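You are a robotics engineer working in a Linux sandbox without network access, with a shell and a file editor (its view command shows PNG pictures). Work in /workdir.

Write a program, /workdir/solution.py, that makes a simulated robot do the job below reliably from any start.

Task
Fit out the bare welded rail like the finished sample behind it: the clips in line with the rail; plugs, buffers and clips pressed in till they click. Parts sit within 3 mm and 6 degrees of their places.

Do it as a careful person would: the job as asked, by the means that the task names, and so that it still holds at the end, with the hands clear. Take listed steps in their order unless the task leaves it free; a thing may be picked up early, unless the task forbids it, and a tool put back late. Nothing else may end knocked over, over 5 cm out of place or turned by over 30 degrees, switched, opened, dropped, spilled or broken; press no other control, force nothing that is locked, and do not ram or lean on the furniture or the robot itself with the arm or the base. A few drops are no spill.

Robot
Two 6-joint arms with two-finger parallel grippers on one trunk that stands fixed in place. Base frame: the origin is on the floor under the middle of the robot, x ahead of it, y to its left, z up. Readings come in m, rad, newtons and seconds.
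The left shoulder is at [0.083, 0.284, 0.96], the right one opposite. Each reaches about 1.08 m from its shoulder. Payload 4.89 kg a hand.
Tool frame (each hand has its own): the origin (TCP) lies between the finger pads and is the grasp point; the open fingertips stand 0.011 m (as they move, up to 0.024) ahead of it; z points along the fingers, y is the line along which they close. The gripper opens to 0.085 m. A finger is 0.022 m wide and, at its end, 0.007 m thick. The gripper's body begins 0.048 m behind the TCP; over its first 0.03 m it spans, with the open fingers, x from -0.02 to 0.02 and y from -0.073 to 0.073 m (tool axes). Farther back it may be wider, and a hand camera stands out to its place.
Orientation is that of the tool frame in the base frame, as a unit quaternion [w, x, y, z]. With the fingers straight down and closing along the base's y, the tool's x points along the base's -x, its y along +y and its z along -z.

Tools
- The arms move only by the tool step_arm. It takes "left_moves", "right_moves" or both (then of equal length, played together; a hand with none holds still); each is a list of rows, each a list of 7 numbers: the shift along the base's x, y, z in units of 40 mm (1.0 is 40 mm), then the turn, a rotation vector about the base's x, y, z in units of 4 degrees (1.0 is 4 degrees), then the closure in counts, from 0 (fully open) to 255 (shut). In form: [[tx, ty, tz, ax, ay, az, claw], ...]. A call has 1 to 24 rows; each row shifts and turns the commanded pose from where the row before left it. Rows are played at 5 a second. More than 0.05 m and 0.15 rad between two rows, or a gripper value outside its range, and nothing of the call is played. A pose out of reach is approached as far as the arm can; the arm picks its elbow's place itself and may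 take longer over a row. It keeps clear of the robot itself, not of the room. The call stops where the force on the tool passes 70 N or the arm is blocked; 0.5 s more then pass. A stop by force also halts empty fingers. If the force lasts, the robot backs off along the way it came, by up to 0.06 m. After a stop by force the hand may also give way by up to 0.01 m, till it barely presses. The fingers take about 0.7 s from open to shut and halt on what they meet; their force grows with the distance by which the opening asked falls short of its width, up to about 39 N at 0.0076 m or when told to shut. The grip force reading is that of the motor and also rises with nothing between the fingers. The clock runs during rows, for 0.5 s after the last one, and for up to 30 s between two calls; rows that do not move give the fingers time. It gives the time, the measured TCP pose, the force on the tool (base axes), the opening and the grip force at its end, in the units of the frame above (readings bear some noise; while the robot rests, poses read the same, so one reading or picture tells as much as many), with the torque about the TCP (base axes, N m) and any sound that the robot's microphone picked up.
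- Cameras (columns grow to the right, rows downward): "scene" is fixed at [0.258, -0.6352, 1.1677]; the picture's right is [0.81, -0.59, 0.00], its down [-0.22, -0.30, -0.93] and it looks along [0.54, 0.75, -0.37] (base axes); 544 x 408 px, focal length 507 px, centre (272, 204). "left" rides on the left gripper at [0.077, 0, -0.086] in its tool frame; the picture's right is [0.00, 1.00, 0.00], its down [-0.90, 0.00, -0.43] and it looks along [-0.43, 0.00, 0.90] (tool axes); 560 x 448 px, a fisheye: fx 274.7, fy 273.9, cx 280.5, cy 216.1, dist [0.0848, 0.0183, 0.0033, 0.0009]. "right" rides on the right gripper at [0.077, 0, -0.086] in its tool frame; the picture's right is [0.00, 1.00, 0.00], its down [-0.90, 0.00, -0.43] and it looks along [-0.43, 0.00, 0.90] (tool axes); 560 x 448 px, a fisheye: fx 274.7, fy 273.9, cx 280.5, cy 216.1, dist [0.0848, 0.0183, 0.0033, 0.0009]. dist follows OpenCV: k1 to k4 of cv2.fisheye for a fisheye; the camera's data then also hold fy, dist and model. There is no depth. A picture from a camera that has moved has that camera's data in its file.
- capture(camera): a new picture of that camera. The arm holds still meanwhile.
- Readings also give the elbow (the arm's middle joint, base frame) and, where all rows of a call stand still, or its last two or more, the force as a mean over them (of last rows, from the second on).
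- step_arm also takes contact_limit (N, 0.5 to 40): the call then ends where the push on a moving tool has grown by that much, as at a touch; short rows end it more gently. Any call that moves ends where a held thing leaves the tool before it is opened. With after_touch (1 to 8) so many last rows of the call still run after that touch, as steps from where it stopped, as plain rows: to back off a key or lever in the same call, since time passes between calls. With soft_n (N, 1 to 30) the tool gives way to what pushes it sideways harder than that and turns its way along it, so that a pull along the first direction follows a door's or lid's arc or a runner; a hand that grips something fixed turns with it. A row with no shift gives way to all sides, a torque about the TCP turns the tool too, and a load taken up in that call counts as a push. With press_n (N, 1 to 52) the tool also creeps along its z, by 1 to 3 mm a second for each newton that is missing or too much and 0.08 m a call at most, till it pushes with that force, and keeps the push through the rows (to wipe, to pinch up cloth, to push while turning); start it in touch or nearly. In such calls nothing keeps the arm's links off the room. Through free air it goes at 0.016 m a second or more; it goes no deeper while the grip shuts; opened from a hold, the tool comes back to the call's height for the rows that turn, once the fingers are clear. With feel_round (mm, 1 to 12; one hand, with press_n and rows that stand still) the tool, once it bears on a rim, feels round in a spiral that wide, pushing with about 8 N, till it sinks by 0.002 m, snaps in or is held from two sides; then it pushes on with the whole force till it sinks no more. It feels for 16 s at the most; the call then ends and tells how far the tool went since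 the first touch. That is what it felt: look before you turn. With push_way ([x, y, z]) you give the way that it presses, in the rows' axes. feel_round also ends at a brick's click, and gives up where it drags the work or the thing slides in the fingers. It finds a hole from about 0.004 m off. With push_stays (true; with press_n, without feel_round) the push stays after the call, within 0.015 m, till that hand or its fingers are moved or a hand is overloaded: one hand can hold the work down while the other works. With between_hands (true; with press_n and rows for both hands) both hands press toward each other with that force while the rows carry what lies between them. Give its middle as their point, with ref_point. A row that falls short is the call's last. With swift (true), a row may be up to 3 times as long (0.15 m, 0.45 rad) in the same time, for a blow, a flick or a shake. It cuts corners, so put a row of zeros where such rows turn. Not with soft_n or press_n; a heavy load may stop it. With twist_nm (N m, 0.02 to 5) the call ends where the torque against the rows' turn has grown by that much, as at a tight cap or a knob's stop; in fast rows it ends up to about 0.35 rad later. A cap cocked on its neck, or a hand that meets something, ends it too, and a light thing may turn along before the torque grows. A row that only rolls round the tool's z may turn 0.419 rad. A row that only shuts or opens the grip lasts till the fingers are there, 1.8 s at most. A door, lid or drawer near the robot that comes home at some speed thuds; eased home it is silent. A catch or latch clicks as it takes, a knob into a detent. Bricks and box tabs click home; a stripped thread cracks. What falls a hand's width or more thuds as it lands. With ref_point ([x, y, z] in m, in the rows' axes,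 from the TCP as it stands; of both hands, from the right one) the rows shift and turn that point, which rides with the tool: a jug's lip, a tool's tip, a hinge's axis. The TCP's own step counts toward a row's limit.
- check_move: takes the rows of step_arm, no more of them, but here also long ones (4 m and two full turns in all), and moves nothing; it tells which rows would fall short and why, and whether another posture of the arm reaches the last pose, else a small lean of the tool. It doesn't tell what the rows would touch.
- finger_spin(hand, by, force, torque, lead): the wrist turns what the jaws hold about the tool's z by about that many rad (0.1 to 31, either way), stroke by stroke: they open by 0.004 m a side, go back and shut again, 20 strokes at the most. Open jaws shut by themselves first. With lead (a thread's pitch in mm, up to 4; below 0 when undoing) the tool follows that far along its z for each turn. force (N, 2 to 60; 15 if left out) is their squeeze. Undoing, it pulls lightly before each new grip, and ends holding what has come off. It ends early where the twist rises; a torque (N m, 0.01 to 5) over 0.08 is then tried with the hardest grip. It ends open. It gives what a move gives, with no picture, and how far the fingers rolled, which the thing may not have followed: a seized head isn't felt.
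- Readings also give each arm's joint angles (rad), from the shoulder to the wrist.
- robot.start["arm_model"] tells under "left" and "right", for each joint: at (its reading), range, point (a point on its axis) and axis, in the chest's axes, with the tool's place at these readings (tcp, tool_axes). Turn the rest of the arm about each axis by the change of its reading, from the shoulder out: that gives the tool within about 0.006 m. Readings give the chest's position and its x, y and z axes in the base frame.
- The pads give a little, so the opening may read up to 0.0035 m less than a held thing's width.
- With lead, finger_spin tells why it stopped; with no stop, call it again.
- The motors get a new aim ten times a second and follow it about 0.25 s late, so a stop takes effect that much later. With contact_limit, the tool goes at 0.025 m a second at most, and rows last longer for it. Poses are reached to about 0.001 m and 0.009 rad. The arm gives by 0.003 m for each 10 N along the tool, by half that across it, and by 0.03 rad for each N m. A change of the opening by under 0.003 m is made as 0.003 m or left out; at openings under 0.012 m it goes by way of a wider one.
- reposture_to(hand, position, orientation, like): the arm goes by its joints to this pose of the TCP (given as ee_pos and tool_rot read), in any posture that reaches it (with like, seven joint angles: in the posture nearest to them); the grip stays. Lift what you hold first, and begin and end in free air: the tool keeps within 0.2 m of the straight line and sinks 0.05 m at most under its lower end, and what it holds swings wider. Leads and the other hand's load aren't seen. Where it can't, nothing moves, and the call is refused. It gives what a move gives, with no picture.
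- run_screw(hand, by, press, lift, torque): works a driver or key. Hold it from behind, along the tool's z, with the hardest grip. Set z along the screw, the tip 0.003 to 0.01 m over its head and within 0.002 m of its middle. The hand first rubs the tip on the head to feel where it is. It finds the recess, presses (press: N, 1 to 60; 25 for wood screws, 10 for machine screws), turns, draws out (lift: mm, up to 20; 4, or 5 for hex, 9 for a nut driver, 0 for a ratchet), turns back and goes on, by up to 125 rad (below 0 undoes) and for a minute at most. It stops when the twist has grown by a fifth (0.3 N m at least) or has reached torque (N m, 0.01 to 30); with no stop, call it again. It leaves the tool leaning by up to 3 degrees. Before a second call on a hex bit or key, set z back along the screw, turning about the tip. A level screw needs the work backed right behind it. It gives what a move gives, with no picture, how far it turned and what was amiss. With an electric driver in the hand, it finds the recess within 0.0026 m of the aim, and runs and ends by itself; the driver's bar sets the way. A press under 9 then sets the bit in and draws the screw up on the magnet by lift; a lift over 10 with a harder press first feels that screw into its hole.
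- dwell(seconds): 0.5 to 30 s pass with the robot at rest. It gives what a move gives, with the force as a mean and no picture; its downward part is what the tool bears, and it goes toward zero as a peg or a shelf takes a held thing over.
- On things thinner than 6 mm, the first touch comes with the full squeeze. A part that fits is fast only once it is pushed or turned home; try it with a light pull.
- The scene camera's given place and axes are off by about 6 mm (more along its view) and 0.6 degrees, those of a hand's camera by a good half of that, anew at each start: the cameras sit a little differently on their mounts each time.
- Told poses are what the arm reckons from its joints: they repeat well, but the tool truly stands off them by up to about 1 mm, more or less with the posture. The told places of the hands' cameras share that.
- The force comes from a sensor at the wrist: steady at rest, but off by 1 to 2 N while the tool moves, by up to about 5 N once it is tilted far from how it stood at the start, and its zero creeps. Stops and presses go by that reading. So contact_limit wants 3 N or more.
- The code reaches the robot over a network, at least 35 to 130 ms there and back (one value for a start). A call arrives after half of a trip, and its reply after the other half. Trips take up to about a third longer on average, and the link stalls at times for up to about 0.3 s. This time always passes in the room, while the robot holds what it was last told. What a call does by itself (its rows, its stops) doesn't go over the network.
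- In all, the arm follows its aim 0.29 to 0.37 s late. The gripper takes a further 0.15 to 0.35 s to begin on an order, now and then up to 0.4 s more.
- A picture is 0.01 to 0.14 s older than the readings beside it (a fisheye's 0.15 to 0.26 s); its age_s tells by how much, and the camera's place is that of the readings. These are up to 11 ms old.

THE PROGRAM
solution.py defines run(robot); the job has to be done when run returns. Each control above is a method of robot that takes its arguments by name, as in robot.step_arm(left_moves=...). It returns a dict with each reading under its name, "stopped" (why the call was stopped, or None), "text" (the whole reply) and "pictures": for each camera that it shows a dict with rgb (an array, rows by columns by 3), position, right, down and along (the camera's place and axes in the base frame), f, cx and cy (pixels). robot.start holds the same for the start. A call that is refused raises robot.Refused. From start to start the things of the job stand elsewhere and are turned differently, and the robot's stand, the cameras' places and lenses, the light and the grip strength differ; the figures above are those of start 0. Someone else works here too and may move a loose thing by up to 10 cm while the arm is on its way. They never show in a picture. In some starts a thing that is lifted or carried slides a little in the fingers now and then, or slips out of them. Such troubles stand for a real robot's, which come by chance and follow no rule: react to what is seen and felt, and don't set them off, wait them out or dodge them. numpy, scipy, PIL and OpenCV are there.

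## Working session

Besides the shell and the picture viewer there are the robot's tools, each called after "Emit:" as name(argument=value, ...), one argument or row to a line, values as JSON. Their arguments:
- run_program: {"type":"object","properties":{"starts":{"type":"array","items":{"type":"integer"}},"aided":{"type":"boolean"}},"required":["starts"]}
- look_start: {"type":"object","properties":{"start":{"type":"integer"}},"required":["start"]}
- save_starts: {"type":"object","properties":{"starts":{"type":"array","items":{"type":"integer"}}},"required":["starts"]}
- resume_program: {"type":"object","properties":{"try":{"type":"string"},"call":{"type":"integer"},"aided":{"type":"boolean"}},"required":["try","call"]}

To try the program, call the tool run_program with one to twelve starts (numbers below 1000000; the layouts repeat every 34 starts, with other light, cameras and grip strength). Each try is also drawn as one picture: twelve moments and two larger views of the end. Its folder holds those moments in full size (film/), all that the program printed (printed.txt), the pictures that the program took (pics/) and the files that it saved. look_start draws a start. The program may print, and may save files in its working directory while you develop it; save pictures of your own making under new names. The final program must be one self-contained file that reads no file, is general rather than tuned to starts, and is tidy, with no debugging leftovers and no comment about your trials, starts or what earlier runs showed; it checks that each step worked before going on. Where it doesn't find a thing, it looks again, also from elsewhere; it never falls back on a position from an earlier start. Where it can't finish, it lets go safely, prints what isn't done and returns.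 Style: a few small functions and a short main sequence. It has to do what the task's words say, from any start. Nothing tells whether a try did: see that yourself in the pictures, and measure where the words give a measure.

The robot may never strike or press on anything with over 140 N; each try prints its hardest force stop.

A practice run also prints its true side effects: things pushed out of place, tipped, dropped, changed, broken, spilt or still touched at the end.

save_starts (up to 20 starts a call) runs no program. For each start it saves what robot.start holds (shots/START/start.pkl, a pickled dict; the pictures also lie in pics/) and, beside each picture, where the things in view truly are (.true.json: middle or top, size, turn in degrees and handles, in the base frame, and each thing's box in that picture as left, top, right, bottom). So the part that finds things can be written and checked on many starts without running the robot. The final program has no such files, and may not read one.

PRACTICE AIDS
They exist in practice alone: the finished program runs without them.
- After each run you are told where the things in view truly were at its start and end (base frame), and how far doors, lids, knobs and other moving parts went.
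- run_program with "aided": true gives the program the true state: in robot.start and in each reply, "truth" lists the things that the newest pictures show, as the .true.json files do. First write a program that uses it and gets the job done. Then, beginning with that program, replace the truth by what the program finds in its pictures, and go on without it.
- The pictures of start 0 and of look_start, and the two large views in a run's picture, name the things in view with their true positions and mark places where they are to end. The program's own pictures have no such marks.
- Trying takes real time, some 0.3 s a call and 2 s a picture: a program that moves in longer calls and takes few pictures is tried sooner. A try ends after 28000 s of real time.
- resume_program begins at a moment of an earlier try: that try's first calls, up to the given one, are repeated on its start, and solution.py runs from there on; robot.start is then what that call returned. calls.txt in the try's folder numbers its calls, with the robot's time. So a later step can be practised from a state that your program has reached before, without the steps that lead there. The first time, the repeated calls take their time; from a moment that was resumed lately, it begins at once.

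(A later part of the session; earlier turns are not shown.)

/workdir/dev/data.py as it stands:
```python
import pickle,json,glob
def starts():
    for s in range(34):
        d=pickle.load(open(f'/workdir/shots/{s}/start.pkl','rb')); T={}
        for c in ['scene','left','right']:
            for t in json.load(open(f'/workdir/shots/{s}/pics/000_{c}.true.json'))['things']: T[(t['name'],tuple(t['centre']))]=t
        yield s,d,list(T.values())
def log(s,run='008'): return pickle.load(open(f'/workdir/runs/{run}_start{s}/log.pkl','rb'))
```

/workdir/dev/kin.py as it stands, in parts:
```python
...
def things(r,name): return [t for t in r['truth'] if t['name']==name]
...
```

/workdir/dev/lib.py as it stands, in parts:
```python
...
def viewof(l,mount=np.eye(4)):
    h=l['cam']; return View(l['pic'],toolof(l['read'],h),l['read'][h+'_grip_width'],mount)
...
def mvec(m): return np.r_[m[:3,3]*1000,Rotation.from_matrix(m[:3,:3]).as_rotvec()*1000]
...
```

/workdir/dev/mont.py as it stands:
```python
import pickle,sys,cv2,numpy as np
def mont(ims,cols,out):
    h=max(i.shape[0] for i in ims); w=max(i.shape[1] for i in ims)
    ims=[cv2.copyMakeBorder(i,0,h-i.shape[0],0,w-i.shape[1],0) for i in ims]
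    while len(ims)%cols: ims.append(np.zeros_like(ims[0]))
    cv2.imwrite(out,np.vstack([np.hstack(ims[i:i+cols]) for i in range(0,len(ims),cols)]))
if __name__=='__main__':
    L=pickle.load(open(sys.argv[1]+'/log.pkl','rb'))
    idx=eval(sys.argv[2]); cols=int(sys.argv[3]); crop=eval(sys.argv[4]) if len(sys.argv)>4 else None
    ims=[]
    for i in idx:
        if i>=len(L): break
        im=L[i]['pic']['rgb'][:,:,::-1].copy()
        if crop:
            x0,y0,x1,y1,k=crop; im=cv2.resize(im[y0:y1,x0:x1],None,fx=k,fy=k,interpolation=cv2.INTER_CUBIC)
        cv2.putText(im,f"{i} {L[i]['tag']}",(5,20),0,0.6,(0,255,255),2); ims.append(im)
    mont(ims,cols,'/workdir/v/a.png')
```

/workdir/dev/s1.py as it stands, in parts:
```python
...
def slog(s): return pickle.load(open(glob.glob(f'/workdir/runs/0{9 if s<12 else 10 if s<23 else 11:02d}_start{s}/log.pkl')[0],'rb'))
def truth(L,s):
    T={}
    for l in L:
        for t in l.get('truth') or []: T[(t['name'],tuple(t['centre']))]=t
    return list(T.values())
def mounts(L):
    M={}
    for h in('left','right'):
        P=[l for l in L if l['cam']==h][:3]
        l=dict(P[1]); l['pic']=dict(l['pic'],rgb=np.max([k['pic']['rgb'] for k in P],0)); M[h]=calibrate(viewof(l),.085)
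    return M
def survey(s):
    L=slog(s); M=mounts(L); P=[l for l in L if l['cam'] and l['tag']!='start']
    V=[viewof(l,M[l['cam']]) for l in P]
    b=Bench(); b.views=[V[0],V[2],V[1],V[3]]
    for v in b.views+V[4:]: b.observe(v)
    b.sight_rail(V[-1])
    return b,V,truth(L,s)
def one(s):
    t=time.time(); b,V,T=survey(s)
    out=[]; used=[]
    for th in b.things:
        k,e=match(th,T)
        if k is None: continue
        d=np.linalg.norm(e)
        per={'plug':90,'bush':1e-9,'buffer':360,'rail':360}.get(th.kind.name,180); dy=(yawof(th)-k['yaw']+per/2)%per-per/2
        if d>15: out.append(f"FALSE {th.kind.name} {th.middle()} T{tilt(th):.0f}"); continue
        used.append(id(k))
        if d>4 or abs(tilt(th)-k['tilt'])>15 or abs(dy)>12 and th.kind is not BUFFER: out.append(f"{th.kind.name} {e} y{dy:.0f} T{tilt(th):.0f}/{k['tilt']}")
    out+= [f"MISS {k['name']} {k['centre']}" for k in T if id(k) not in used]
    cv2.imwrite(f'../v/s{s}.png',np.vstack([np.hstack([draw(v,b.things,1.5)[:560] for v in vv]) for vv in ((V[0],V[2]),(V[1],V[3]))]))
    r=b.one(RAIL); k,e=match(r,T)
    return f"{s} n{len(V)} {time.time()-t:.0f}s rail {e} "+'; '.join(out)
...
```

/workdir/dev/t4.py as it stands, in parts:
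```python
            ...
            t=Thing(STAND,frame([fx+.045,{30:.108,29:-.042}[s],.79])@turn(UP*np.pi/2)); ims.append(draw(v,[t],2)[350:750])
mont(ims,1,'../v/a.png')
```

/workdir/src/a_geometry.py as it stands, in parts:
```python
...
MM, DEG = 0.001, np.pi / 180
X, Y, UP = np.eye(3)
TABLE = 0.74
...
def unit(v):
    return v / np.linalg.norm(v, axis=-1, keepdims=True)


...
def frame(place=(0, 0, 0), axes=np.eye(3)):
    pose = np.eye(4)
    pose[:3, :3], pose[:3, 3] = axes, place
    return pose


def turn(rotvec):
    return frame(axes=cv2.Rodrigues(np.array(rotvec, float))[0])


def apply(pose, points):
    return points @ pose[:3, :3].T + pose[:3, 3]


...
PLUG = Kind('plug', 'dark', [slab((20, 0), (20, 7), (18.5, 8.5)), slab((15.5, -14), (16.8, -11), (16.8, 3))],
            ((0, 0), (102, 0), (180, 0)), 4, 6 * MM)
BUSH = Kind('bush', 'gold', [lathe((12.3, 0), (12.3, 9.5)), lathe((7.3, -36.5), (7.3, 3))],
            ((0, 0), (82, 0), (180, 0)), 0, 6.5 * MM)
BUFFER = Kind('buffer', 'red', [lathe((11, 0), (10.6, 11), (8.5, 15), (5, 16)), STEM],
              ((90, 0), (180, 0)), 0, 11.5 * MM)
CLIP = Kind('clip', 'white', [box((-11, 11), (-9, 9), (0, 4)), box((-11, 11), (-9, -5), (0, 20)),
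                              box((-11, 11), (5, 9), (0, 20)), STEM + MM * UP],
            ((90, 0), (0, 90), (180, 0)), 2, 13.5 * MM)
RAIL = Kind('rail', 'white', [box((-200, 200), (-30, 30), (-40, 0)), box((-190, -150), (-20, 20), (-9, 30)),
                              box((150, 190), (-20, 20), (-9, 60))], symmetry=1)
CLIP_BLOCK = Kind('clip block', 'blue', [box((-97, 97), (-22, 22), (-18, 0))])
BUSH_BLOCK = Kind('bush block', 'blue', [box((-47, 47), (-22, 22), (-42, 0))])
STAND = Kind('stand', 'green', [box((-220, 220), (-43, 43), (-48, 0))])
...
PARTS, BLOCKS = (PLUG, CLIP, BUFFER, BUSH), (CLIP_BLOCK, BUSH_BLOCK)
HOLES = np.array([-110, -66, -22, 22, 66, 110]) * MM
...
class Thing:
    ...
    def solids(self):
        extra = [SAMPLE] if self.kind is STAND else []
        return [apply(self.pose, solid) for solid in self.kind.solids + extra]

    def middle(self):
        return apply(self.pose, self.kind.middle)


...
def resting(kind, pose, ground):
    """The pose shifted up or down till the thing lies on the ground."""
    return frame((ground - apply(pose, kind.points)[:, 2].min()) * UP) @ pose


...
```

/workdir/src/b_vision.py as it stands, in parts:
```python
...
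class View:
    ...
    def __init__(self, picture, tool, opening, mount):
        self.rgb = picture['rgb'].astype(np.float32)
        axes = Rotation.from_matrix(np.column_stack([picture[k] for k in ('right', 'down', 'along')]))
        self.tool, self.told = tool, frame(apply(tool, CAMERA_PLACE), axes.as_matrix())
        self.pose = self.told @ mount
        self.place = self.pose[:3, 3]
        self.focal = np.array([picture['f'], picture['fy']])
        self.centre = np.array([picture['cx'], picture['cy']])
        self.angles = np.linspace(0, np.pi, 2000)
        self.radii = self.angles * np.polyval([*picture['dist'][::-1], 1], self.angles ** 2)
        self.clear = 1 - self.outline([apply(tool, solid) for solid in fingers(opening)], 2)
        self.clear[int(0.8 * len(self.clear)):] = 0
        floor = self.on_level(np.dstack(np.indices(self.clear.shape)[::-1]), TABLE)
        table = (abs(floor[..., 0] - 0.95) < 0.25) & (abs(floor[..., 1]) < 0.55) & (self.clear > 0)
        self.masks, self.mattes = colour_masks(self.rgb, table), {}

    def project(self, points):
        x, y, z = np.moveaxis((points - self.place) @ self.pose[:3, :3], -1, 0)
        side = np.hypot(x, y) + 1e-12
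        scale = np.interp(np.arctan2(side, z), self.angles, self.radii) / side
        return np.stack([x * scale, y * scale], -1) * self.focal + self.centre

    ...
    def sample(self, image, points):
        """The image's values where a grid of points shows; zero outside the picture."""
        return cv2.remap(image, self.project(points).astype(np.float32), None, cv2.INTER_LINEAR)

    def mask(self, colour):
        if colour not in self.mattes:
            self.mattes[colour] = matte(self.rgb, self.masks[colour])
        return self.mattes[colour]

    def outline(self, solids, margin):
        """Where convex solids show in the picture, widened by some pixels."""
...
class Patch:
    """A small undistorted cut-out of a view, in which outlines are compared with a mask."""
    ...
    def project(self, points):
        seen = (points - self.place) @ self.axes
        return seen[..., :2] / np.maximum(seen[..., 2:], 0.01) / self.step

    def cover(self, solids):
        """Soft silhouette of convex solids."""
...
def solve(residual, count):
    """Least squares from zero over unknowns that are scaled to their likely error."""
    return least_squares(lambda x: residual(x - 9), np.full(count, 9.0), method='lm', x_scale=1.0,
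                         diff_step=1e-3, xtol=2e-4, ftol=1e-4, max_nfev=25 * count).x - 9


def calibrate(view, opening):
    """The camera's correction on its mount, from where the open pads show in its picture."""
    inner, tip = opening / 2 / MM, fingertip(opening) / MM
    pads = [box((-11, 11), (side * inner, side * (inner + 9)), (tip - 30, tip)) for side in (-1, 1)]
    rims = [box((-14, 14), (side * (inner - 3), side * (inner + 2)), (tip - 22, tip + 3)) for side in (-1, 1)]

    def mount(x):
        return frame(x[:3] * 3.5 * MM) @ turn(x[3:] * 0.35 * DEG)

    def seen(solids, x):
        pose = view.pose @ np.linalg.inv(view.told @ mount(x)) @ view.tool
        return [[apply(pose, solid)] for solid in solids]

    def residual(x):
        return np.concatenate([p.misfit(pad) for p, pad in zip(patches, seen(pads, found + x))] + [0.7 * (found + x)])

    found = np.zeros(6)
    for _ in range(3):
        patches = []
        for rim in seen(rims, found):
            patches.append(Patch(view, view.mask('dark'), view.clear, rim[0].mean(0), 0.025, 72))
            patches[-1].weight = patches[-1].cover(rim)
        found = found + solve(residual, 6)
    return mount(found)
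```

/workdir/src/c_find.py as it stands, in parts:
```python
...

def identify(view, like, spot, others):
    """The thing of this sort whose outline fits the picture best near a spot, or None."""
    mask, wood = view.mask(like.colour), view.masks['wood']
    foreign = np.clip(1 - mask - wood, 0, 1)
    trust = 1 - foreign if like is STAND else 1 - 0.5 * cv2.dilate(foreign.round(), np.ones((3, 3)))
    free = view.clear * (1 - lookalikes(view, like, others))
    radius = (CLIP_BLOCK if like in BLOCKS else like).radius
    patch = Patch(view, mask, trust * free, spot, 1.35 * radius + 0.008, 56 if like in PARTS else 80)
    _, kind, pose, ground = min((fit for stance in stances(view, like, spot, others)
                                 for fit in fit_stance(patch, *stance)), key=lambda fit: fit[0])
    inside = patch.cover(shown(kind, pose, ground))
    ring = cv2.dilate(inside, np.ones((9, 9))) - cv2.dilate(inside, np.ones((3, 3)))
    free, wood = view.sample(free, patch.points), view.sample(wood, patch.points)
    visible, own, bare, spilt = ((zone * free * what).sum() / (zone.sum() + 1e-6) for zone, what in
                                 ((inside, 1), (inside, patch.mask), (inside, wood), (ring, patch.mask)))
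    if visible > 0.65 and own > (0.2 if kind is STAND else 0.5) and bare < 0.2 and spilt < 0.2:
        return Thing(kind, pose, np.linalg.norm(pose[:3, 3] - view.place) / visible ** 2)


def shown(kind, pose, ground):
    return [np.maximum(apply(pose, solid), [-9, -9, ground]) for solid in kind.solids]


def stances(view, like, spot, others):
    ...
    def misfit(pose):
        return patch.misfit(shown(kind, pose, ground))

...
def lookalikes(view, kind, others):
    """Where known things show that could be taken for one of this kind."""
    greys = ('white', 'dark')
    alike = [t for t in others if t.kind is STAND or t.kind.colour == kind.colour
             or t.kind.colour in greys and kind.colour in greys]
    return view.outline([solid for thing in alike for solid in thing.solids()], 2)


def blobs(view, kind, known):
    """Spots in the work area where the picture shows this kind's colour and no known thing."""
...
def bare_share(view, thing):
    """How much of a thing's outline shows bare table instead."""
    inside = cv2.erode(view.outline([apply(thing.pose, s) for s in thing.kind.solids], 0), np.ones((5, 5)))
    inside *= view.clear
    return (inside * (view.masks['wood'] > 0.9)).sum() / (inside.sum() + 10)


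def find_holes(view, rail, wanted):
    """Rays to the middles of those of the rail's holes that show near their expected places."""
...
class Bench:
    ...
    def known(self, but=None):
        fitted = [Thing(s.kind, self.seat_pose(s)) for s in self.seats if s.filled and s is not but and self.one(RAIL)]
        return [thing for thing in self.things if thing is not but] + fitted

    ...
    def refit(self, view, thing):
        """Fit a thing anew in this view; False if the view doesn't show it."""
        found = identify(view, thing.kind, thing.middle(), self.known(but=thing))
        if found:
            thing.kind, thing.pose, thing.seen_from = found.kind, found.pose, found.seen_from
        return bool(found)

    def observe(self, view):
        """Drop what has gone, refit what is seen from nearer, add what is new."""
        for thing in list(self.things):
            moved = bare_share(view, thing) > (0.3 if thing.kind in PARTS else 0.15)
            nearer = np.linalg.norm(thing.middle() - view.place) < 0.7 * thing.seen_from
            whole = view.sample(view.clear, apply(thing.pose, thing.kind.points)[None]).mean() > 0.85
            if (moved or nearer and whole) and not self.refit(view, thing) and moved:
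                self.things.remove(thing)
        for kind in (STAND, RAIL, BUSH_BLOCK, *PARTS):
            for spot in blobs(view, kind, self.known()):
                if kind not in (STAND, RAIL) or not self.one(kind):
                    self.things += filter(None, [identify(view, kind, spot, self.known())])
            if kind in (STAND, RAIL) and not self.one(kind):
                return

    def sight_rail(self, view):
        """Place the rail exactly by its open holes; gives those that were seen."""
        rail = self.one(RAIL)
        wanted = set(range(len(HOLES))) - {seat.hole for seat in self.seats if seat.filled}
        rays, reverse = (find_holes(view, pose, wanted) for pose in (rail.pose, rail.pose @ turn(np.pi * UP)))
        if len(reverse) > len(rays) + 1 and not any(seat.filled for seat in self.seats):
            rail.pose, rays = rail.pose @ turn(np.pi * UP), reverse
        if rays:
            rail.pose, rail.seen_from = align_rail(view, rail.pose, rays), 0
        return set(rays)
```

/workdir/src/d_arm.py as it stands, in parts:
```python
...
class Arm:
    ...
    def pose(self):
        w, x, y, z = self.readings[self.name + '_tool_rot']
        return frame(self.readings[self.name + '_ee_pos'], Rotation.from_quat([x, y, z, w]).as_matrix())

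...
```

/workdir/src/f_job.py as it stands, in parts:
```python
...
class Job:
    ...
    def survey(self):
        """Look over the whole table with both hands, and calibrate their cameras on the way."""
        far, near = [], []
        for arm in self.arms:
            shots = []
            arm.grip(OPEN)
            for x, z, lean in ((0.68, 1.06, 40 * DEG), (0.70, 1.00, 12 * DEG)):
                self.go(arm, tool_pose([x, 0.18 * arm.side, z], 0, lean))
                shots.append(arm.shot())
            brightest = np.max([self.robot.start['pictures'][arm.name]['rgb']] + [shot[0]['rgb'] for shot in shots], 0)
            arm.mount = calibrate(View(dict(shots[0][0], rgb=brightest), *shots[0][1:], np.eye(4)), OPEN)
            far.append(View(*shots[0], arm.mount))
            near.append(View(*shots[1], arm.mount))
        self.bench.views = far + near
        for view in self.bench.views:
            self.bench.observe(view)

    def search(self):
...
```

View /workdir/v/s13.png

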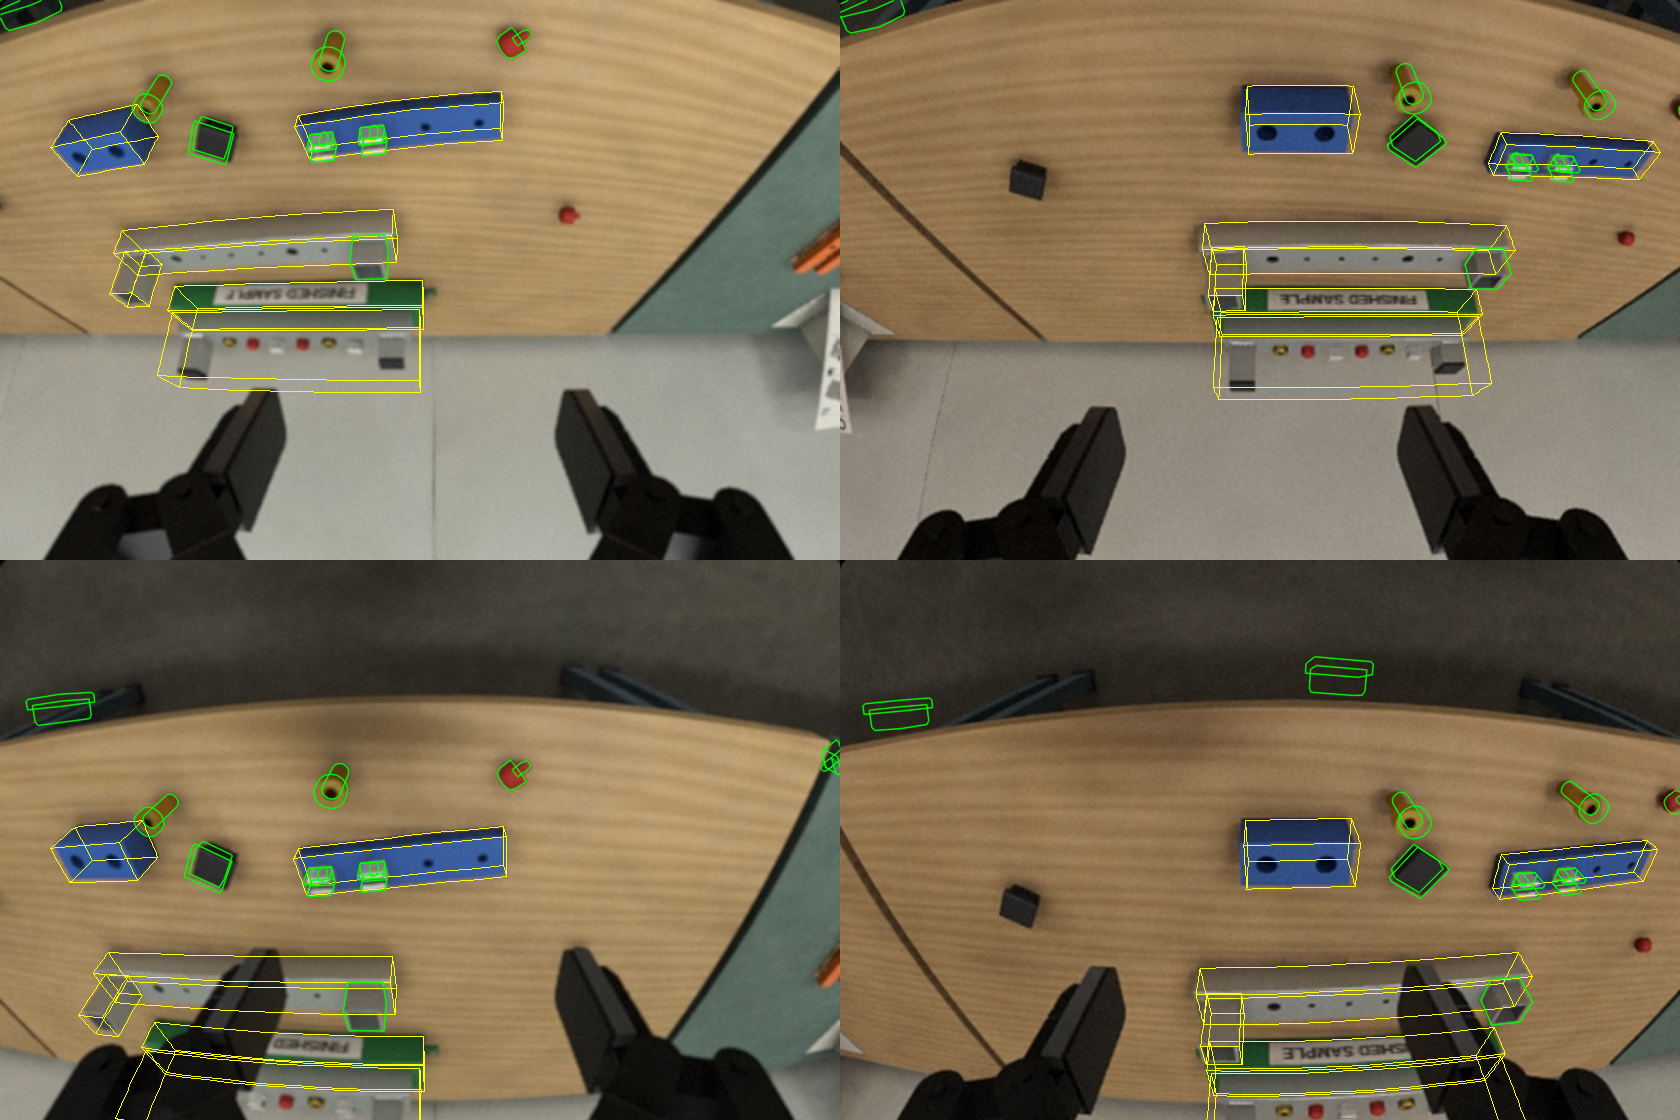

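View /workdir/v/s16.png

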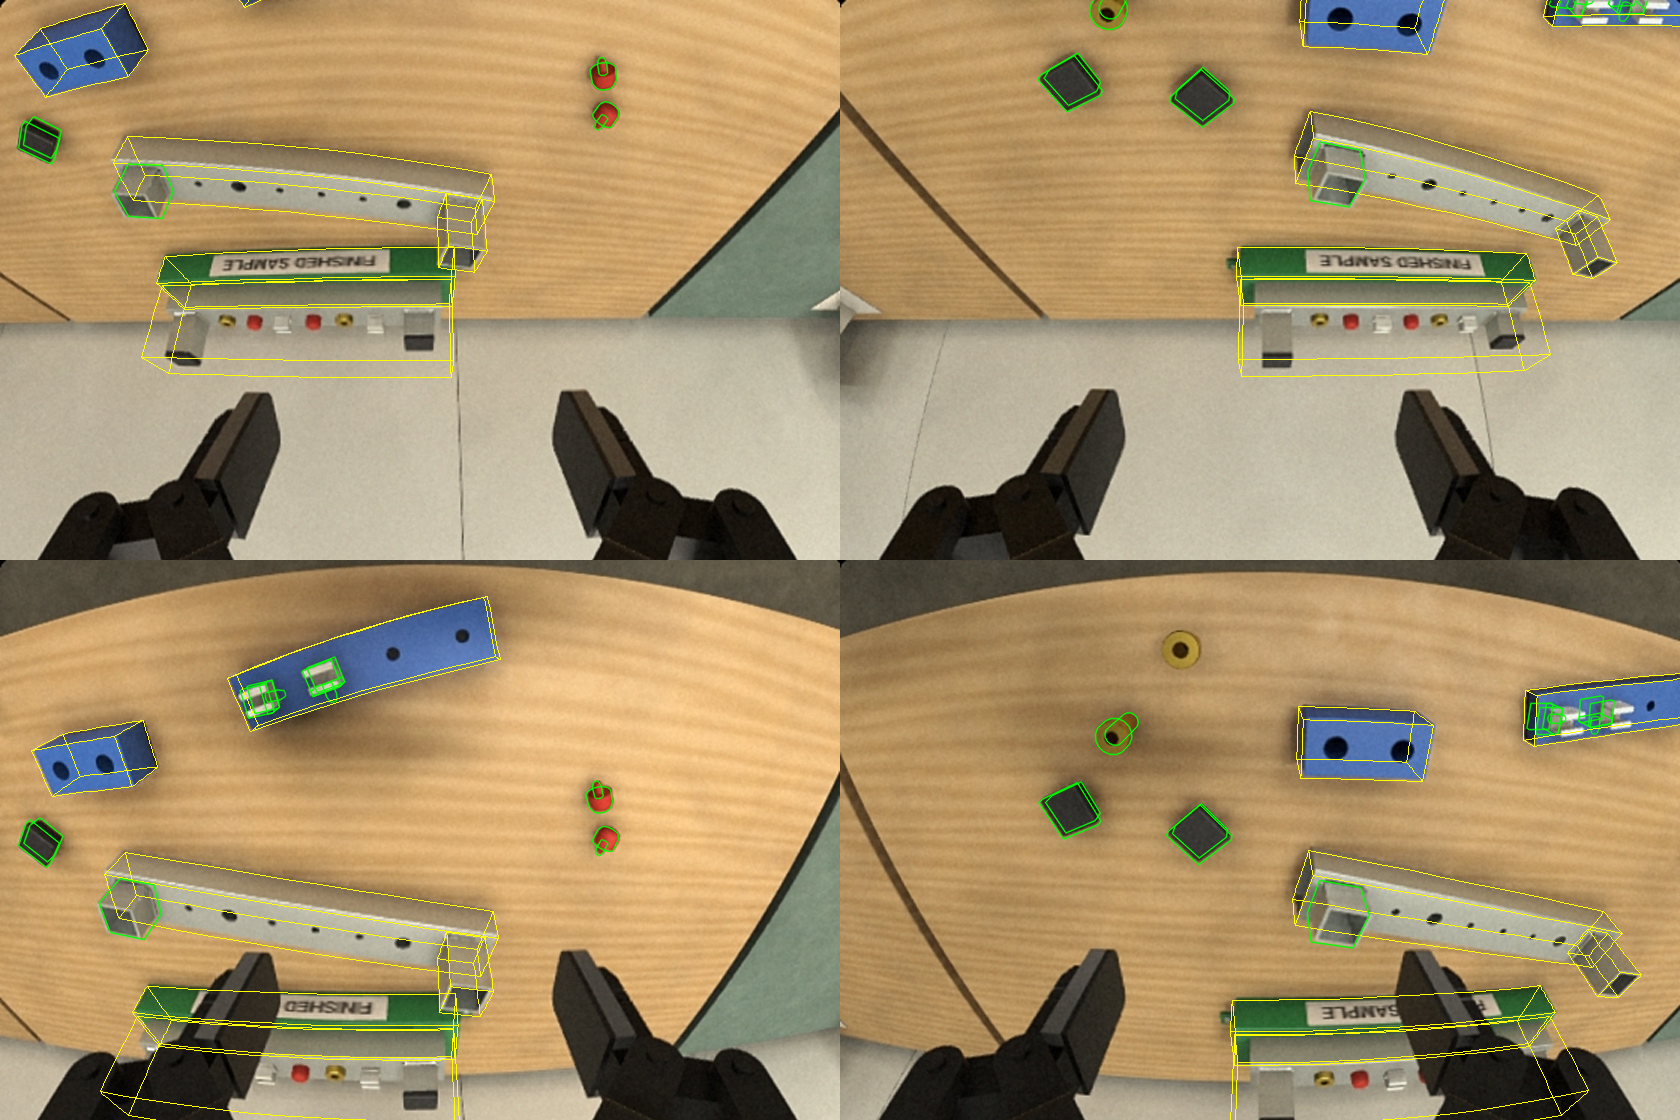

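```bash
cd /workdir/dev; cat > s2.py <<'EOF'
from s1 import *
import lib
src=open('/workdir/src/c_find.py').read()
src=src[src.index('def identify'):src.index('def shown')].replace("    if visible >","    print('   ',kind.name,apply(pose,kind.middle),'T%.0f'%np.degrees(np.arccos(pose[2,2])),np.array([visible,own,bare,spilt])); IMS.append(np.hstack([patch.mask,inside,patch.weight]))\n    if visible >")
IMS=[]; exec(src)
CASES=[(13,PLUG,[0.869,-0.441,0.751]),(13,BUFFER,[0.958,0.364,0.751]),(16,BUSH,[0.631,-0.231,0.763]),(9,PLUG,[0.955,-0.334,0.751]),(14,PLUG,[0.77,-0.416,0.751]),(17,BUSH,[0.878,-0.314,0.763]),(29,PLUG,[0.826,-0.363,0.751])]
out=[]
for s,k,p in CASES:
    L=slog(s); M=mounts(L); P=[l for l in L if l['cam'] and l['tag']!='start']; V=[viewof(l,M[l['cam']]) for l in P]; p=np.array(p)
    print(s,k.name)
    for i,v in enumerate(V[:4]):
        u=v.project(p)
        if not(15<u[0]<545 and 15<u[1]<340): continue
        B=[b for b in blobs(v,k,[]) if np.linalg.norm(b-p)<.04]; print('  view',i,u,B)
        n=len(IMS); identify(v,k,B[0] if B else p,[])
        c=cv2.getRectSubPix(v.rgb[...,::-1].astype(np.uint8),(56,56),tuple(map(float,u)))
        out.append(cv2.resize(np.hstack([c,np.dstack([IMS[-1]*255]*3).astype(np.uint8)]),None,fx=2.5,fy=2.5))
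mont(out,3,'../v/a.png')
EOF
python3 s2.py
```

```text
13 plug
  view 2 [126.43 117.83] [array([ 0.87, -0.44,  0.76])]
    plug [ 0.87 -0.44  0.75] T0 [1.   0.87 0.22 0.01]
  view 3 [120.58 228.71] [array([ 0.87, -0.44,  0.76])]
    plug [ 0.87 -0.44  0.75] T0 [1.   0.86 0.22 0.01]
13 buffer
  view 0 [378.48 145.59] [array([0.95, 0.36, 0.76])]
    buffer [0.95 0.36 0.75] T90 [1.   0.82 0.28 0.07]
  view 1 [385.75 266.31] []
    buffer [0.96 0.37 0.75] T90 [0. 0. 0. 0.]
  view 2 [526.69 161.13] [array([0.95, 0.34, 0.76])]
    buffer [0.95 0.35 0.75] T90 [1.   0.82 0.28 0.09]
  view 3 [537.2  258.98] [array([0.94, 0.34, 0.76])]
    buffer [0.95 0.35 0.75] T90 [1.   0.82 0.28 0.08]
16 bush
  view 3 [230.92  57.  ] [array([ 0.63, -0.24,  0.76])]
    bush [ 0.63 -0.23  0.76] T0 [1.   0.93 0.1  0.02]
9 plug
  view 0 [ 47.88 156.22] [array([ 0.95, -0.33,  0.76])]
    plug [ 0.95 -0.33  0.75] T0 [1.   0.82 0.31 0.01]
  view 1 [ 37.01 257.36] [array([ 0.95, -0.33,  0.76])]
    plug [ 0.95 -0.34  0.75] T0 [1.   0.83 0.29 0.01]
  view 2 [200.2  145.38] [array([ 0.95, -0.33,  0.76])]
    plug [ 0.95 -0.33  0.75] T0 [1.   0.85 0.25 0.01]
  view 3 [193.43 263.91] [array([ 0.95, -0.32,  0.76])]
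    plug [ 0.95 -0.34  0.75] T0 [0.41 0.36 0.09 0.01]
14 plug
  view 2 [111.95  61.78] [array([ 0.77, -0.41,  0.76])]
    plug [ 0.77 -0.42  0.75] T0 [1.   0.86 0.23 0.01]
  view 3 [113.75 169.44] [array([ 0.77, -0.41,  0.76])]
    plug [ 0.77 -0.41  0.75] T0 [1.   0.86 0.25 0.  ]
17 bush
  view 0 [ 28.98 134.07] [array([ 0.89, -0.33,  0.76])]
    bush [ 0.87 -0.31  0.76] T0 [1.   0.81 0.21 0.04]
  view 1 [ 21.02 230.81] [array([ 0.88, -0.32,  0.76])]
    bush [ 0.87 -0.3   0.76] T0 [1.   0.81 0.2  0.03]
  view 2 [196.62 119.27] [array([ 0.89, -0.32,  0.76])]
    bush [ 0.87 -0.31  0.76] T0 [1.   0.84 0.15 0.03]
  view 3 [189.71 237.78] [array([ 0.89, -0.32,  0.76])]
    bush [ 0.87 -0.31  0.76] T0 [1.   0.86 0.14 0.03]
29 plug
  view 2 [158.73  92.95] [array([ 0.83, -0.36,  0.76])]
    plug [ 0.83 -0.36  0.75] T0 [1.   0.86 0.22 0.  ]
  view 3 [156.88 203.7 ] [array([ 0.83, -0.36,  0.76])]
    plug [ 0.83 -0.36  0.75] T0 [1.   0.86 0.22 0.  ]
```

View /workdir/v/a.png

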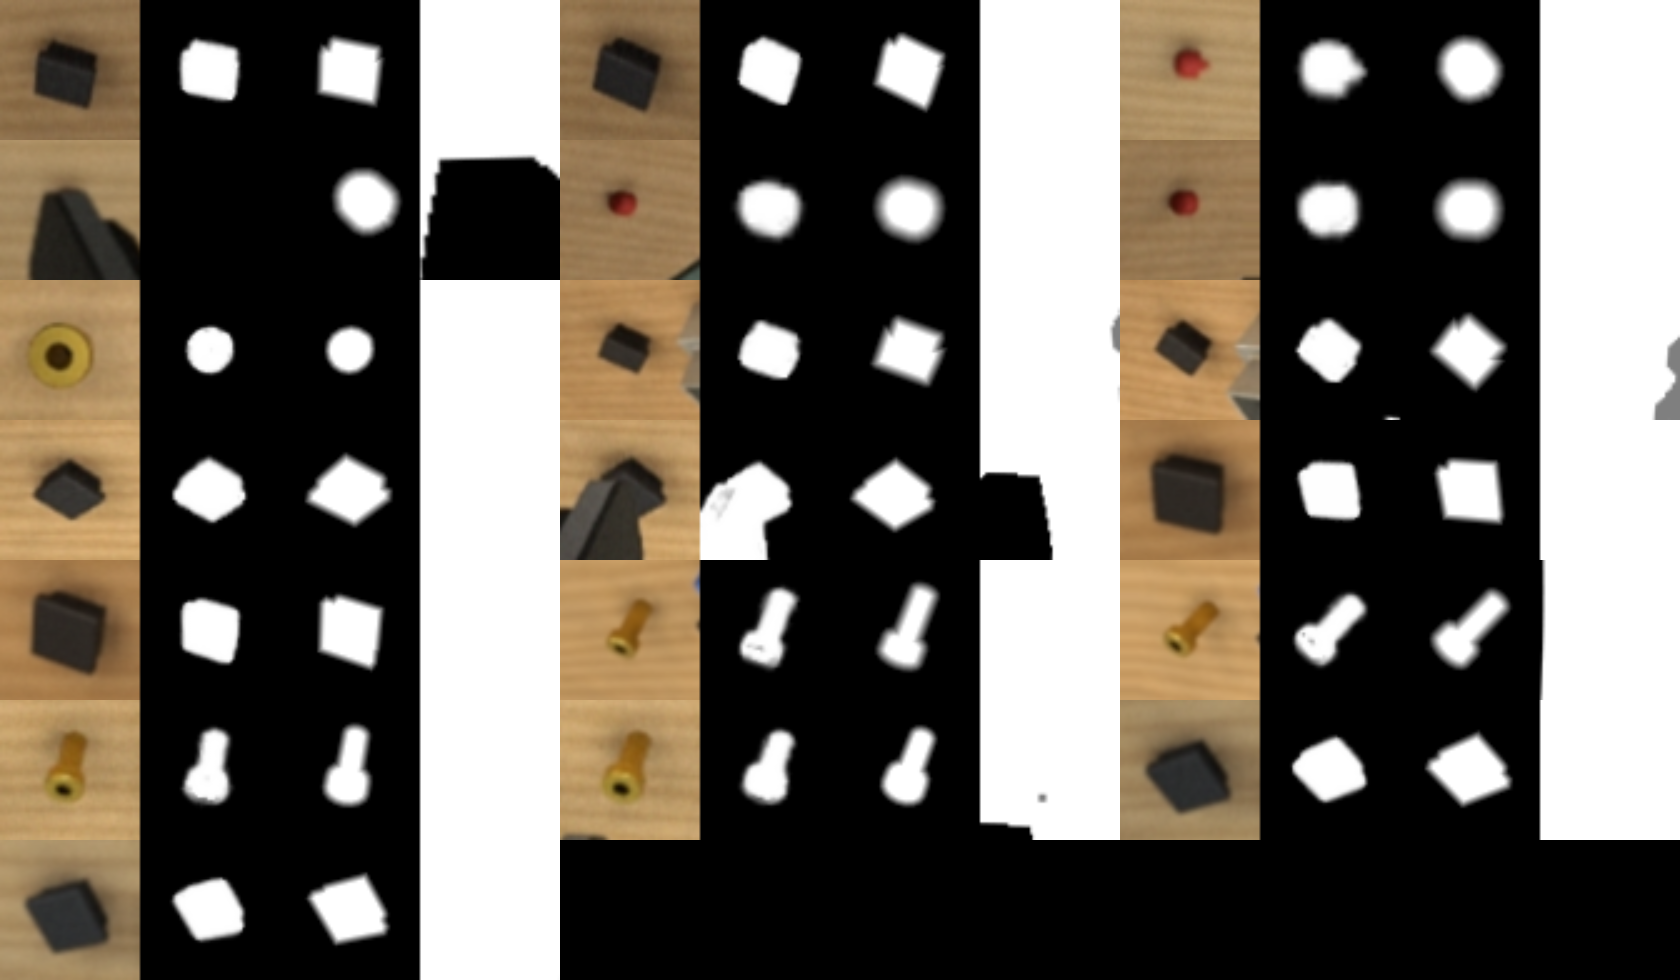

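```bash
cd /workdir; python3 - <<'EOF'
import re
p='src/c_find.py'; s=open(p).read()
a=s.index("    inside = patch.cover(shown(kind, pose, ground))"); b=s.index("def shown")
s=s[:a]+'''    inside = patch.cover(shown(kind, pose, ground))
    ring = cv2.dilate(inside, np.ones((9, 9))) - cv2.dilate(inside, np.ones((3, 3)))
    unknown = foreign * (1 - view.outline([solid for thing in others for solid in thing.solids()], 3))
    free, wood, unknown = (view.sample(image, patch.points) for image in (free, wood * (1 - mask), unknown))
    visible, own, bare, spilt, stray = (
        (zone * free * what).sum() / (zone.sum() + 1e-6) for zone, what in
        ((inside, 1), (inside, patch.mask), (inside, wood), (ring, patch.mask), (ring, unknown)))
    if visible > 0.65 and own > (0.2 if kind is STAND else 0.5) and bare < 0.23 and spilt < 0.2:
        if kind not in PARTS or stray + spilt < 0.25:
            return Thing(kind, pose, np.linalg.norm(pose[:3, 3] - view.place) / visible ** 2)


'''+s[b:]
a=s.index("    greys = ('white', 'dark')"); b=s.index("    return view.outline([solid for thing in alike")
s=s[:a]+'''    alike = [t for t in others if t.kind is STAND or t.kind.colour == kind.colour
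             or kind.colour in ('white', 'dark') and t.kind not in BLOCKS]
'''+s[b:]
a=s.index("    def observe(self, view):"); b=s.index("    def sight_rail")
s=s[:a]+'''    def observe(self, *views):
        """Check what is known against these views, then add what is new in them."""
        for view, thing in product(views, list(self.things)):
            if thing in self.things:
                self.review(view, thing)
        for kind in (STAND, RAIL, BUSH_BLOCK, BUSH, BUFFER, PLUG, CLIP):
            for view in views[::-1] if kind in PARTS else views:
                for spot in blobs(view, kind, self.known()):
                    if kind not in (STAND, RAIL) or not self.one(kind):
                        self.things += filter(None, [identify(view, kind, spot, self.known())])
            if kind in (STAND, RAIL) and not self.one(kind):
                return

    def review(self, view, thing):
        """Refit a thing that has shifted or is seen from much nearer; drop it if it has gone."""
        bare = bare_share(view, thing) / (1 if thing.kind in PARTS else 0.5)
        nearer = np.linalg.norm(thing.middle() - view.place) < 0.7 * thing.seen_from
        whole = view.sample(view.clear, apply(thing.pose, thing.kind.points)[None]).mean() > 0.85
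        if (bare > 0.3 or nearer and whole) and not self.refit(view, thing) and bare > 0.6:
            self.things.remove(thing)

'''+s[b:]
open(p,'w').write(s)
p='src/f_job.py'; s=open(p).read()
s=s.replace('''        for view in self.bench.views:
            self.bench.observe(view)
''','''        self.bench.observe(*self.bench.views)
''')
open(p,'w').write(s)
p='dev/s1.py'; s=open(p).read()
s=s.replace("    for v in b.views+V[4:]: b.observe(v)","    b.observe(*b.views)\n    for v in V[4:]: b.observe(v)")
s=s.replace("    r=b.one(RAIL); k,e","    pickle.dump([(t.kind.name,t.pose) for t in b.things],open(f'../v/b{s}.pkl','wb'))\n    r=b.one(RAIL); k,e")
open(p,'w').write(s)
EOF
cd dev; export OMP_NUM_THREADS=1 OPENBLAS_NUM_THREADS=1; time python3 s1.py
```

```text
0 n5 18s rail [-0.01 -3.69 -0.19] bush [ 1.64 -6.52  0.  ] y-0 T0/0; bush [ 0.62 -4.09  0.  ] y0 T0/0; buffer [ 2.34 -5.98  0.  ] y-2 T90/90; buffer [ 2.04 -3.92  0.  ] y0 T90/90; plug [ 6.04 -3.83  0.25] y-0 T180/0; clip [ 2.44 -5.1   0.  ] y-4 T0/0
1 n5 25s rail [ 1.83  0.58 -0.82] bush [-3.5  -5.82  0.  ] y-0 T0/0; buffer [-2.23 -9.45  0.  ] y4 T90/90; clip [-0.82 -4.03  0.  ] y-2 T0/0; clip [-0.69 -4.1   0.  ] y-3 T0/0; FALSE plug [0.57 0.19 0.75] T0
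2 n5 17s rail [-0.44 -0.22 -1.95] bush [-1.81  3.99  0.  ] y0 T0/0
3 n5 31s rail [-0.48  2.71 -0.67] bush [-4.57 -3.35  0.  ] y0 T0/0; bush [-7.08 -3.17  0.  ] y0 T0/0; plug [-5.08  0.39  0.25] y2 T0/0; FALSE plug [ 0.65 -0.13  0.76] T102; FALSE plug [0.65 0.49 0.76] T102; clip [-5.91 -3.44  0.  ] y-2 T0/0; clip [-5.48 -2.06  0.  ] y3 T90/90
4 n5 22s rail [ 0.94 -2.23 -0.81] bush [-0.64 -4.13  0.  ] y-0 T0/0; plug [ 3.71 -1.5   0.25] y1 T180/0; clip [-0.3 -4.2  0. ] y-1 T90/90
5 n5 17s rail [ 0.93 -1.69 -0.61] bush [ 0.19 -4.29  0.  ] y-0 T0/0
6 n5 13s rail [ 1.6  -0.07 -1.18] 
7 n5 19s rail [-0.27  1.22 -0.6 ] buffer [-2.25 -4.15  0.  ] y-5 T90/90; buffer [-3.16 -3.71  0.  ] y-4 T90/90; FALSE plug [ 0.65 -0.49  0.76] T102; FALSE plug [0.65 0.12 0.76] T102; FALSE plug [0.65 0.47 0.76] T102
8 n5 14s rail [ 0.53 -0.24 -1.35] bush [ 1.03 -3.88  0.  ] y-0 T0/0
9 n5 12s rail [1.29 1.92 0.03] plug [ 2.86 -1.54  0.25] y-0 T180/0; plug [-4.24 -2.27  0.25] y-2 T0/0
10 n5 13s rail [-1.28 -1.58 -1.43] buffer [-1.61 -4.46  0.  ] y-3 T90/90; clip [-3.65 -3.74  0.  ] y0 T90/90
11 n5 15s rail [-0.19 -0.53 -1.06] FALSE plug [ 0.58 -0.15  0.76] T102
12 n5 19s rail [ 1.27  0.76 -0.23] plug [ 1.69 -2.95  0.25] y-1 T180/0
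13 n5 21s rail [-0.46  1.98 -0.36] bush [-3.42 -6.48  0.  ] y0 T0/0; bush [-2.2  -4.28 -0.  ] y0 T0/0; buffer [-4.68 -9.26  0.  ] y-1 T90/90; FALSE buffer [0.95 0.35 0.75] T90; plug [-2.64 -3.33  0.25] y0 T0/0; FALSE plug [ 0.65 -0.49  0.76] T102; FALSE plug [ 0.65 -0.13  0.76] T102; clip [-4.38 -5.32  0.  ] y1 T0/0; clip [-4.18 -5.22  0.  ] y-0 T0/0; FALSE clip [0.69 0.59 0.75] T90; MISS rubber buffer [0.958, 0.364, 0.751]
14 n5 18s rail [ 0.77  0.39 -1.57] buffer [ 3.33  2.29 -3.  ] y-124 T90/121; buffer [ 1.17 -4.58  0.  ] y51 T90/90
15 n5 14s rail [-1.34 -0.39 -0.76] 
16 n5 20s rail [ 2.44 -1.53 -0.64] buffer [-3.75 -5.74  0.  ] y0 T90/90; buffer [-3.97 -5.39  0.  ] y2 T90/90
17 n5 16s rail [ 1.11  0.75 -1.75] bush [-5.02 -3.97  0.  ] y-0 T0/0; bush [-6.37  1.97  0.  ] y-0 T0/0; buffer [-5.01 -4.26  0.  ] y-3 T90/90; buffer [-6.94 -2.2   0.  ] y-2 T90/90; plug [-4.46 -1.29  0.25] y1 T0/0; plug [-6.25  1.2   0.25] y-1 T0/0
18 n5 14s rail [-0.17 -1.37 -0.93] buffer [-1.8  -3.99  0.  ] y2 T90/90
19 n5 21s rail [ 1.75 -0.22 -1.59] bush [-0.75 -4.66  0.  ] y-0 T0/0; buffer [-2.95 -5.68  0.  ] y2 T90/90; plug [-3.55 -2.    0.25] y-1 T0/0; plug [-3.48 -3.7   0.25] y-1 T0/0; clip [-1.61 -7.08  0.  ] y-2 T0/0
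20 n5 17s rail [ 0.43 -0.77 -1.25] 
21 n5 20s rail [-0.76 -0.36 -2.15] plug [-5.89 -0.77  0.25] y2 T0/0
22 n5 17s rail [ 0.07 -0.99 -1.73] 
23 n5 17s rail [ 0.28  0.4  -0.74] buffer [-0.02 -5.03  0.  ] y1 T90/90
24 n5 18s rail [ 0.6   0.34 -1.72] buffer [-5.34 -5.64  0.  ] y-66 T90/90; plug [-4.6  -9.39 10.59] y30 T102/0
25 n5 23s rail [ 1.11  0.65 -1.22] 
26 n5 15s rail [ 1.03 -0.8  -0.78] bush [ 1.23 -4.04  0.  ] y0 T0/0; clip [ 1.99 -5.59  0.  ] y1 T90/90
27 n5 14s rail [ 0.8  -1.55 -0.49] plug [ 4.   -0.77  0.25] y-0 T180/0
28 n5 21s rail [-2.01  1.39 -0.79] clip block [-4.07  1.53  0.  ] y1 T0/0; bush [-0.75 -5.38  0.  ] y-0 T0/0; buffer [ 0.06 -8.01  0.  ] y-1 T90/90; plug [ 0.28 -4.05  0.25] y-1 T0/0; clip [-1.1  -4.52  0.  ] y-2 T90/90; clip [ 0.18 -4.86  0.  ] y-2 T0/0
29 n5 14s rail [ 1.3  -0.05 -1.07] buffer [ 0.98 -4.97  0.  ] y3 T90/90
30 n5 12s rail [ 0.87 -0.78 -0.9 ] 
31 n5 11s rail [ 0.29 -0.83 -1.32] plug [ 3.   -4.57  0.25] y0 T180/0
32 n5 11s rail [ 1.06 -0.03 -2.  ] buffer [-2.9  -3.97  0.  ] y-7 T90/90
33 n5 14s rail [ 2.25 -0.07  0.09] 
real	4m54.979s
user	9m29.563s
sys	0m2.745s
```

```bash
cd /workdir/dev; cat > s3.py <<'EOF'
from s1 import *
KI={'tube plug':PLUG,'collar bush':BUSH,'cable clip':CLIP,'clip block':CLIP_BLOCK,'bush block':BUSH_BLOCK,'welded rail':RAIL}
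def true_things(T):
    out=[]
    for t in T:
        k=KI.get(t['name'])
        if k and t['tilt']<3:
            p=turn(t['yaw']*DEG*UP); p[:3,3]=np.array(t['centre'])-p[:3,:3]@k.middle
            if k is CLIP: p[2,3]=TABLE+.018
            else: p=resting(k,p,TABLE)
            out.append(Thing(k,p))
    return out
def one(s):
    L=slog(s); M=mounts(L); T=true_things(truth(L,s)); res={}
    for h in M:
        obs=[]
        for l in L:
            if l['cam']!=h: continue
            v=viewof(l,M[h])
            for t in T:
                if t.kind in (PLUG,BUSH) and v.sample(v.clear,apply(t.pose,t.kind.points)[None]).min()>.99:
                    others=[o for o in T if o is not t]
                    if v.sample(v.outline([x for o in others for x in o.solids()],1),apply(t.pose,t.kind.points)[None]).max()>0: continue
                    pa=Patch(v,v.mask(t.kind.colour),v.clear*(1-v.outline([x for o in others for x in o.solids()],2)),t.middle(),1.35*t.kind.radius+.008)
                    f=lambda x: pa.misfit([apply(frame([x[0]*MM,x[1]*MM,0]),q) for q in t.solids()])
                    x=solve(f,2)
                    if np.linalg.norm(x)<15: obs.append((t.kind.name,v.told,t.middle(),unit((t.middle()+[x[0]*MM,x[1]*MM,0]-v.place)@v.pose[:3,:3])))
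                if t.kind is RAIL:
                    for i,r in find_holes(v,t.pose,range(6)).items(): obs.append(('hole',v.told,apply(t.pose,HOLES[i]*X),r@v.pose[:3,:3]))
        res[h]=(M[h],obs)
    return res
if __name__=='__main__':
    with Pool(2) as p: pickle.dump(p.map(one,range(34)),open('../v/obs.pkl','wb'))
EOF
cat > s4.py <<'EOF'
from lib import *
R=pickle.load(open('../v/obs.pkl','rb'))
out=[];tr=[]
for s,r in enumerate(R):
  for h,(M,obs) in r.items():
    def mt(x): return frame(x[:3]*MM)@turn(x[3:]*MM)
    def res(x):
        o=[]
        for n,told,p,ray in obs:
            q=apply(np.linalg.inv(told@mt(x)),p); d=np.linalg.norm(q); o+=list((q/d-ray)*d*1000/0.7)
        return np.r_[o,x[:3]/5,x[3:]/10]
    f=least_squares(res,np.zeros(6),loss='soft_l1'); c=np.sqrt(np.diag(np.linalg.inv(f.jac.T@f.jac)))
    tcp=apply(np.linalg.inv(obs[0][1]),obs[0][1][:3,3])
    def at(m,p): return apply(np.linalg.inv(m),p)*1000
    P=np.array([0,-.0335,.1105+.01]); P2=P+[0,-.03,.063]
    out.append(np.r_[mvec(M)-f.x,at(M,P)-at(mt(f.x),P),at(M,P2)-at(mt(f.x),P2)]); tr.append(np.r_[f.x,mvec(M)])
    if s<6: print(s,h,len(obs),f.x,mvec(M),'sd',c,'rms',np.sqrt(np.mean(f.fun[:-6]**2))*.7)
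out=np.array(out);tr=np.array(tr)
print('mean',out.mean(0));print('sd',out.std(0)); print('pop',tr.mean(0),'\n',tr.std(0))
for i in (0,1): print(out[i::2].mean(0))
EOF
export OMP_NUM_THREADS=1 OPENBLAS_NUM_THREADS=1; time python3 s3.py; python3 s4.py
```

```text
0 left 29 [ 6.64  2.35  1.8  -2.63  0.75 -4.2 ] [ 5.91  1.61  1.66  1.97  1.75 -2.71] sd [0.7  0.92 0.57 2.22 1.34 0.87] rms 0.8714870463283115
0 right 23 [ 1.78  2.55 -2.77  6.63  4.86  1.34] [-0.28  1.24 -0.21  1.85  0.84  2.09] sd [1.04 0.89 0.58 1.86 2.1  0.94] rms 0.3190921401602406
1 left 26 [-1.41  4.75  5.16 -0.37  7.21 -1.25] [ 0.88  3.67  7.72  1.74 -0.03 -2.79] sd [0.81 0.63 0.65 1.4  2.09 1.09] rms 0.41884117347087985
1 right 19 [-0.93 -2.62  3.25 -4.62  2.86  3.72] [-2.15 -2.45  5.73  3.38 -0.41  3.6 ] sd [1.22 1.39 0.82 3.   3.02 1.66] rms 0.2786372506205263
2 left 25 [-0.36 -4.77 -5.05 -8.33  2.43  0.54] [ 0.67 -2.06 -2.16  2.72  1.37  2.37] sd [0.89 0.84 0.81 2.27 2.32 1.29] rms 0.39919973077932963
2 right 25 [-1.31  2.19 -3.34 -4.6  -8.05  3.1 ] [-1.66  1.26 -1.76  1.37 -1.34  1.53] sd [1.01 0.95 0.6  2.39 2.3  1.12] rms 0.31833536006185137
3 left 14 [-2.24  0.72 -4.38  0.93  3.14  2.3 ] [-1.91 -0.08 -2.71  2.02  0.02  3.57] sd [1.   1.56 0.86 2.88 2.06 1.39] rms 0.1970930376404726
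3 right 24 [  3.78  -0.87   0.05 -13.76  -4.55   4.17] [ 1.9   1.13  3.4   2.15 -0.88 -3.93] sd [0.62 0.66 0.49 1.67 1.46 1.16] rms 0.7549335795831099
4 left 30 [ 3.62  2.31  2.68  1.88 -2.59  4.7 ] [2.21 0.74 4.06 2.42 1.06 0.97] sd [0.64 0.75 0.59 2.04 1.61 0.96] rms 0.3272049095588209
4 right 24 [0.53 2.16 1.16 1.74 4.03 0.92] [ 0.54  1.3   3.66  2.94 -0.71  0.49] sd [1.02 1.16 0.56 2.42 2.4  1.17] rms 0.2848717812673456
5 left 25 [  2.55   3.17  -7.09 -10.12   1.18   2.25] [ 1.77  4.44 -4.21  0.41  1.78  3.14] sd [0.79 0.8  0.67 2.14 2.   1.18] rms 0.5064342043088259
5 right 20 [-0.86  1.69  1.93 -0.05  6.85  1.02] [-0.67  0.62  3.85  1.87  0.79  3.09] sd [0.96 1.04 0.87 2.42 2.41 1.27] rms 0.2666200338792431
mean [-0.18 -0.43  1.99  3.47 -1.93 -0.02  0.41  0.84 -1.88  0.53  1.06 -1.77]
sd [0.99 1.27 0.78 4.39 3.83 2.83 0.77 0.94 0.8  0.75 0.86 0.84]
pop [ 0.35  0.21 -0.91 -1.11  1.59 -0.04  0.18 -0.22  1.08  2.37 -0.33 -0.06] 
 [2.23 2.14 3.98 4.54 4.07 3.16 1.77 1.98 3.89 0.69 1.36 2.65]
[ 0.07 -0.2   2.07  4.14 -2.41  0.85  0.2   0.71 -1.93  0.32  0.97 -1.81]
[-0.42 -0.65  1.91  2.81 -1.45 -0.9   0.62  0.98 -1.82  0.74  1.16 -1.74]
real	1m10.402s
user	2m8.760s
sys	0m2.509s
```

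```bash
cd /workdir; sed -i "s/self.centre = np.array(\[picture\['cx'\], picture\['cy'\]\])/self.centre = np.array([picture['cx'], picture['cy']]) - 0.5/; s/inner, tip = opening \/ 2 \/ MM, fingertip(opening) \/ MM/inner, tip = opening \/ 2 \/ MM + 0.7, fingertip(opening) \/ MM - 0.3/" src/b_vision.py; cd dev; export OMP_NUM_THREADS=1 OPENBLAS_NUM_THREADS=1; time python3 s3.py; python3 s4.py | tail -7
```

```text
5 right 20 [-1.07  1.44  1.98  1.14  5.59  0.68] [-0.94  0.    1.56  1.98  0.97  2.93] sd [0.96 1.03 0.86 2.41 2.4  1.27] rms 0.25373809206800735
mean [-0.21 -0.89 -0.44  1.81 -0.75 -0.19  0.3   1.11  0.49  0.36  1.22  0.54]
sd [0.97 1.26 0.75 4.39 3.74 2.67 0.76 0.94 0.77 0.74 0.86 0.81]
pop [ 0.18  0.07 -0.84  0.37  0.14  0.   -0.03 -0.82 -1.27  2.18 -0.61 -0.19] 
 [2.25 2.11 3.96 4.52 4.06 3.12 1.8  2.02 3.95 0.69 1.4  2.64]
[ 0.06 -0.72 -0.43  2.4  -1.22  0.36  0.07  1.01  0.5   0.14  1.17  0.57]
[-0.48 -1.07 -0.44  1.22 -0.28 -0.75  0.54  1.21  0.48  0.58  1.28  0.52]
real	1m3.982s
user	1m56.184s
sys	0m2.573s
```

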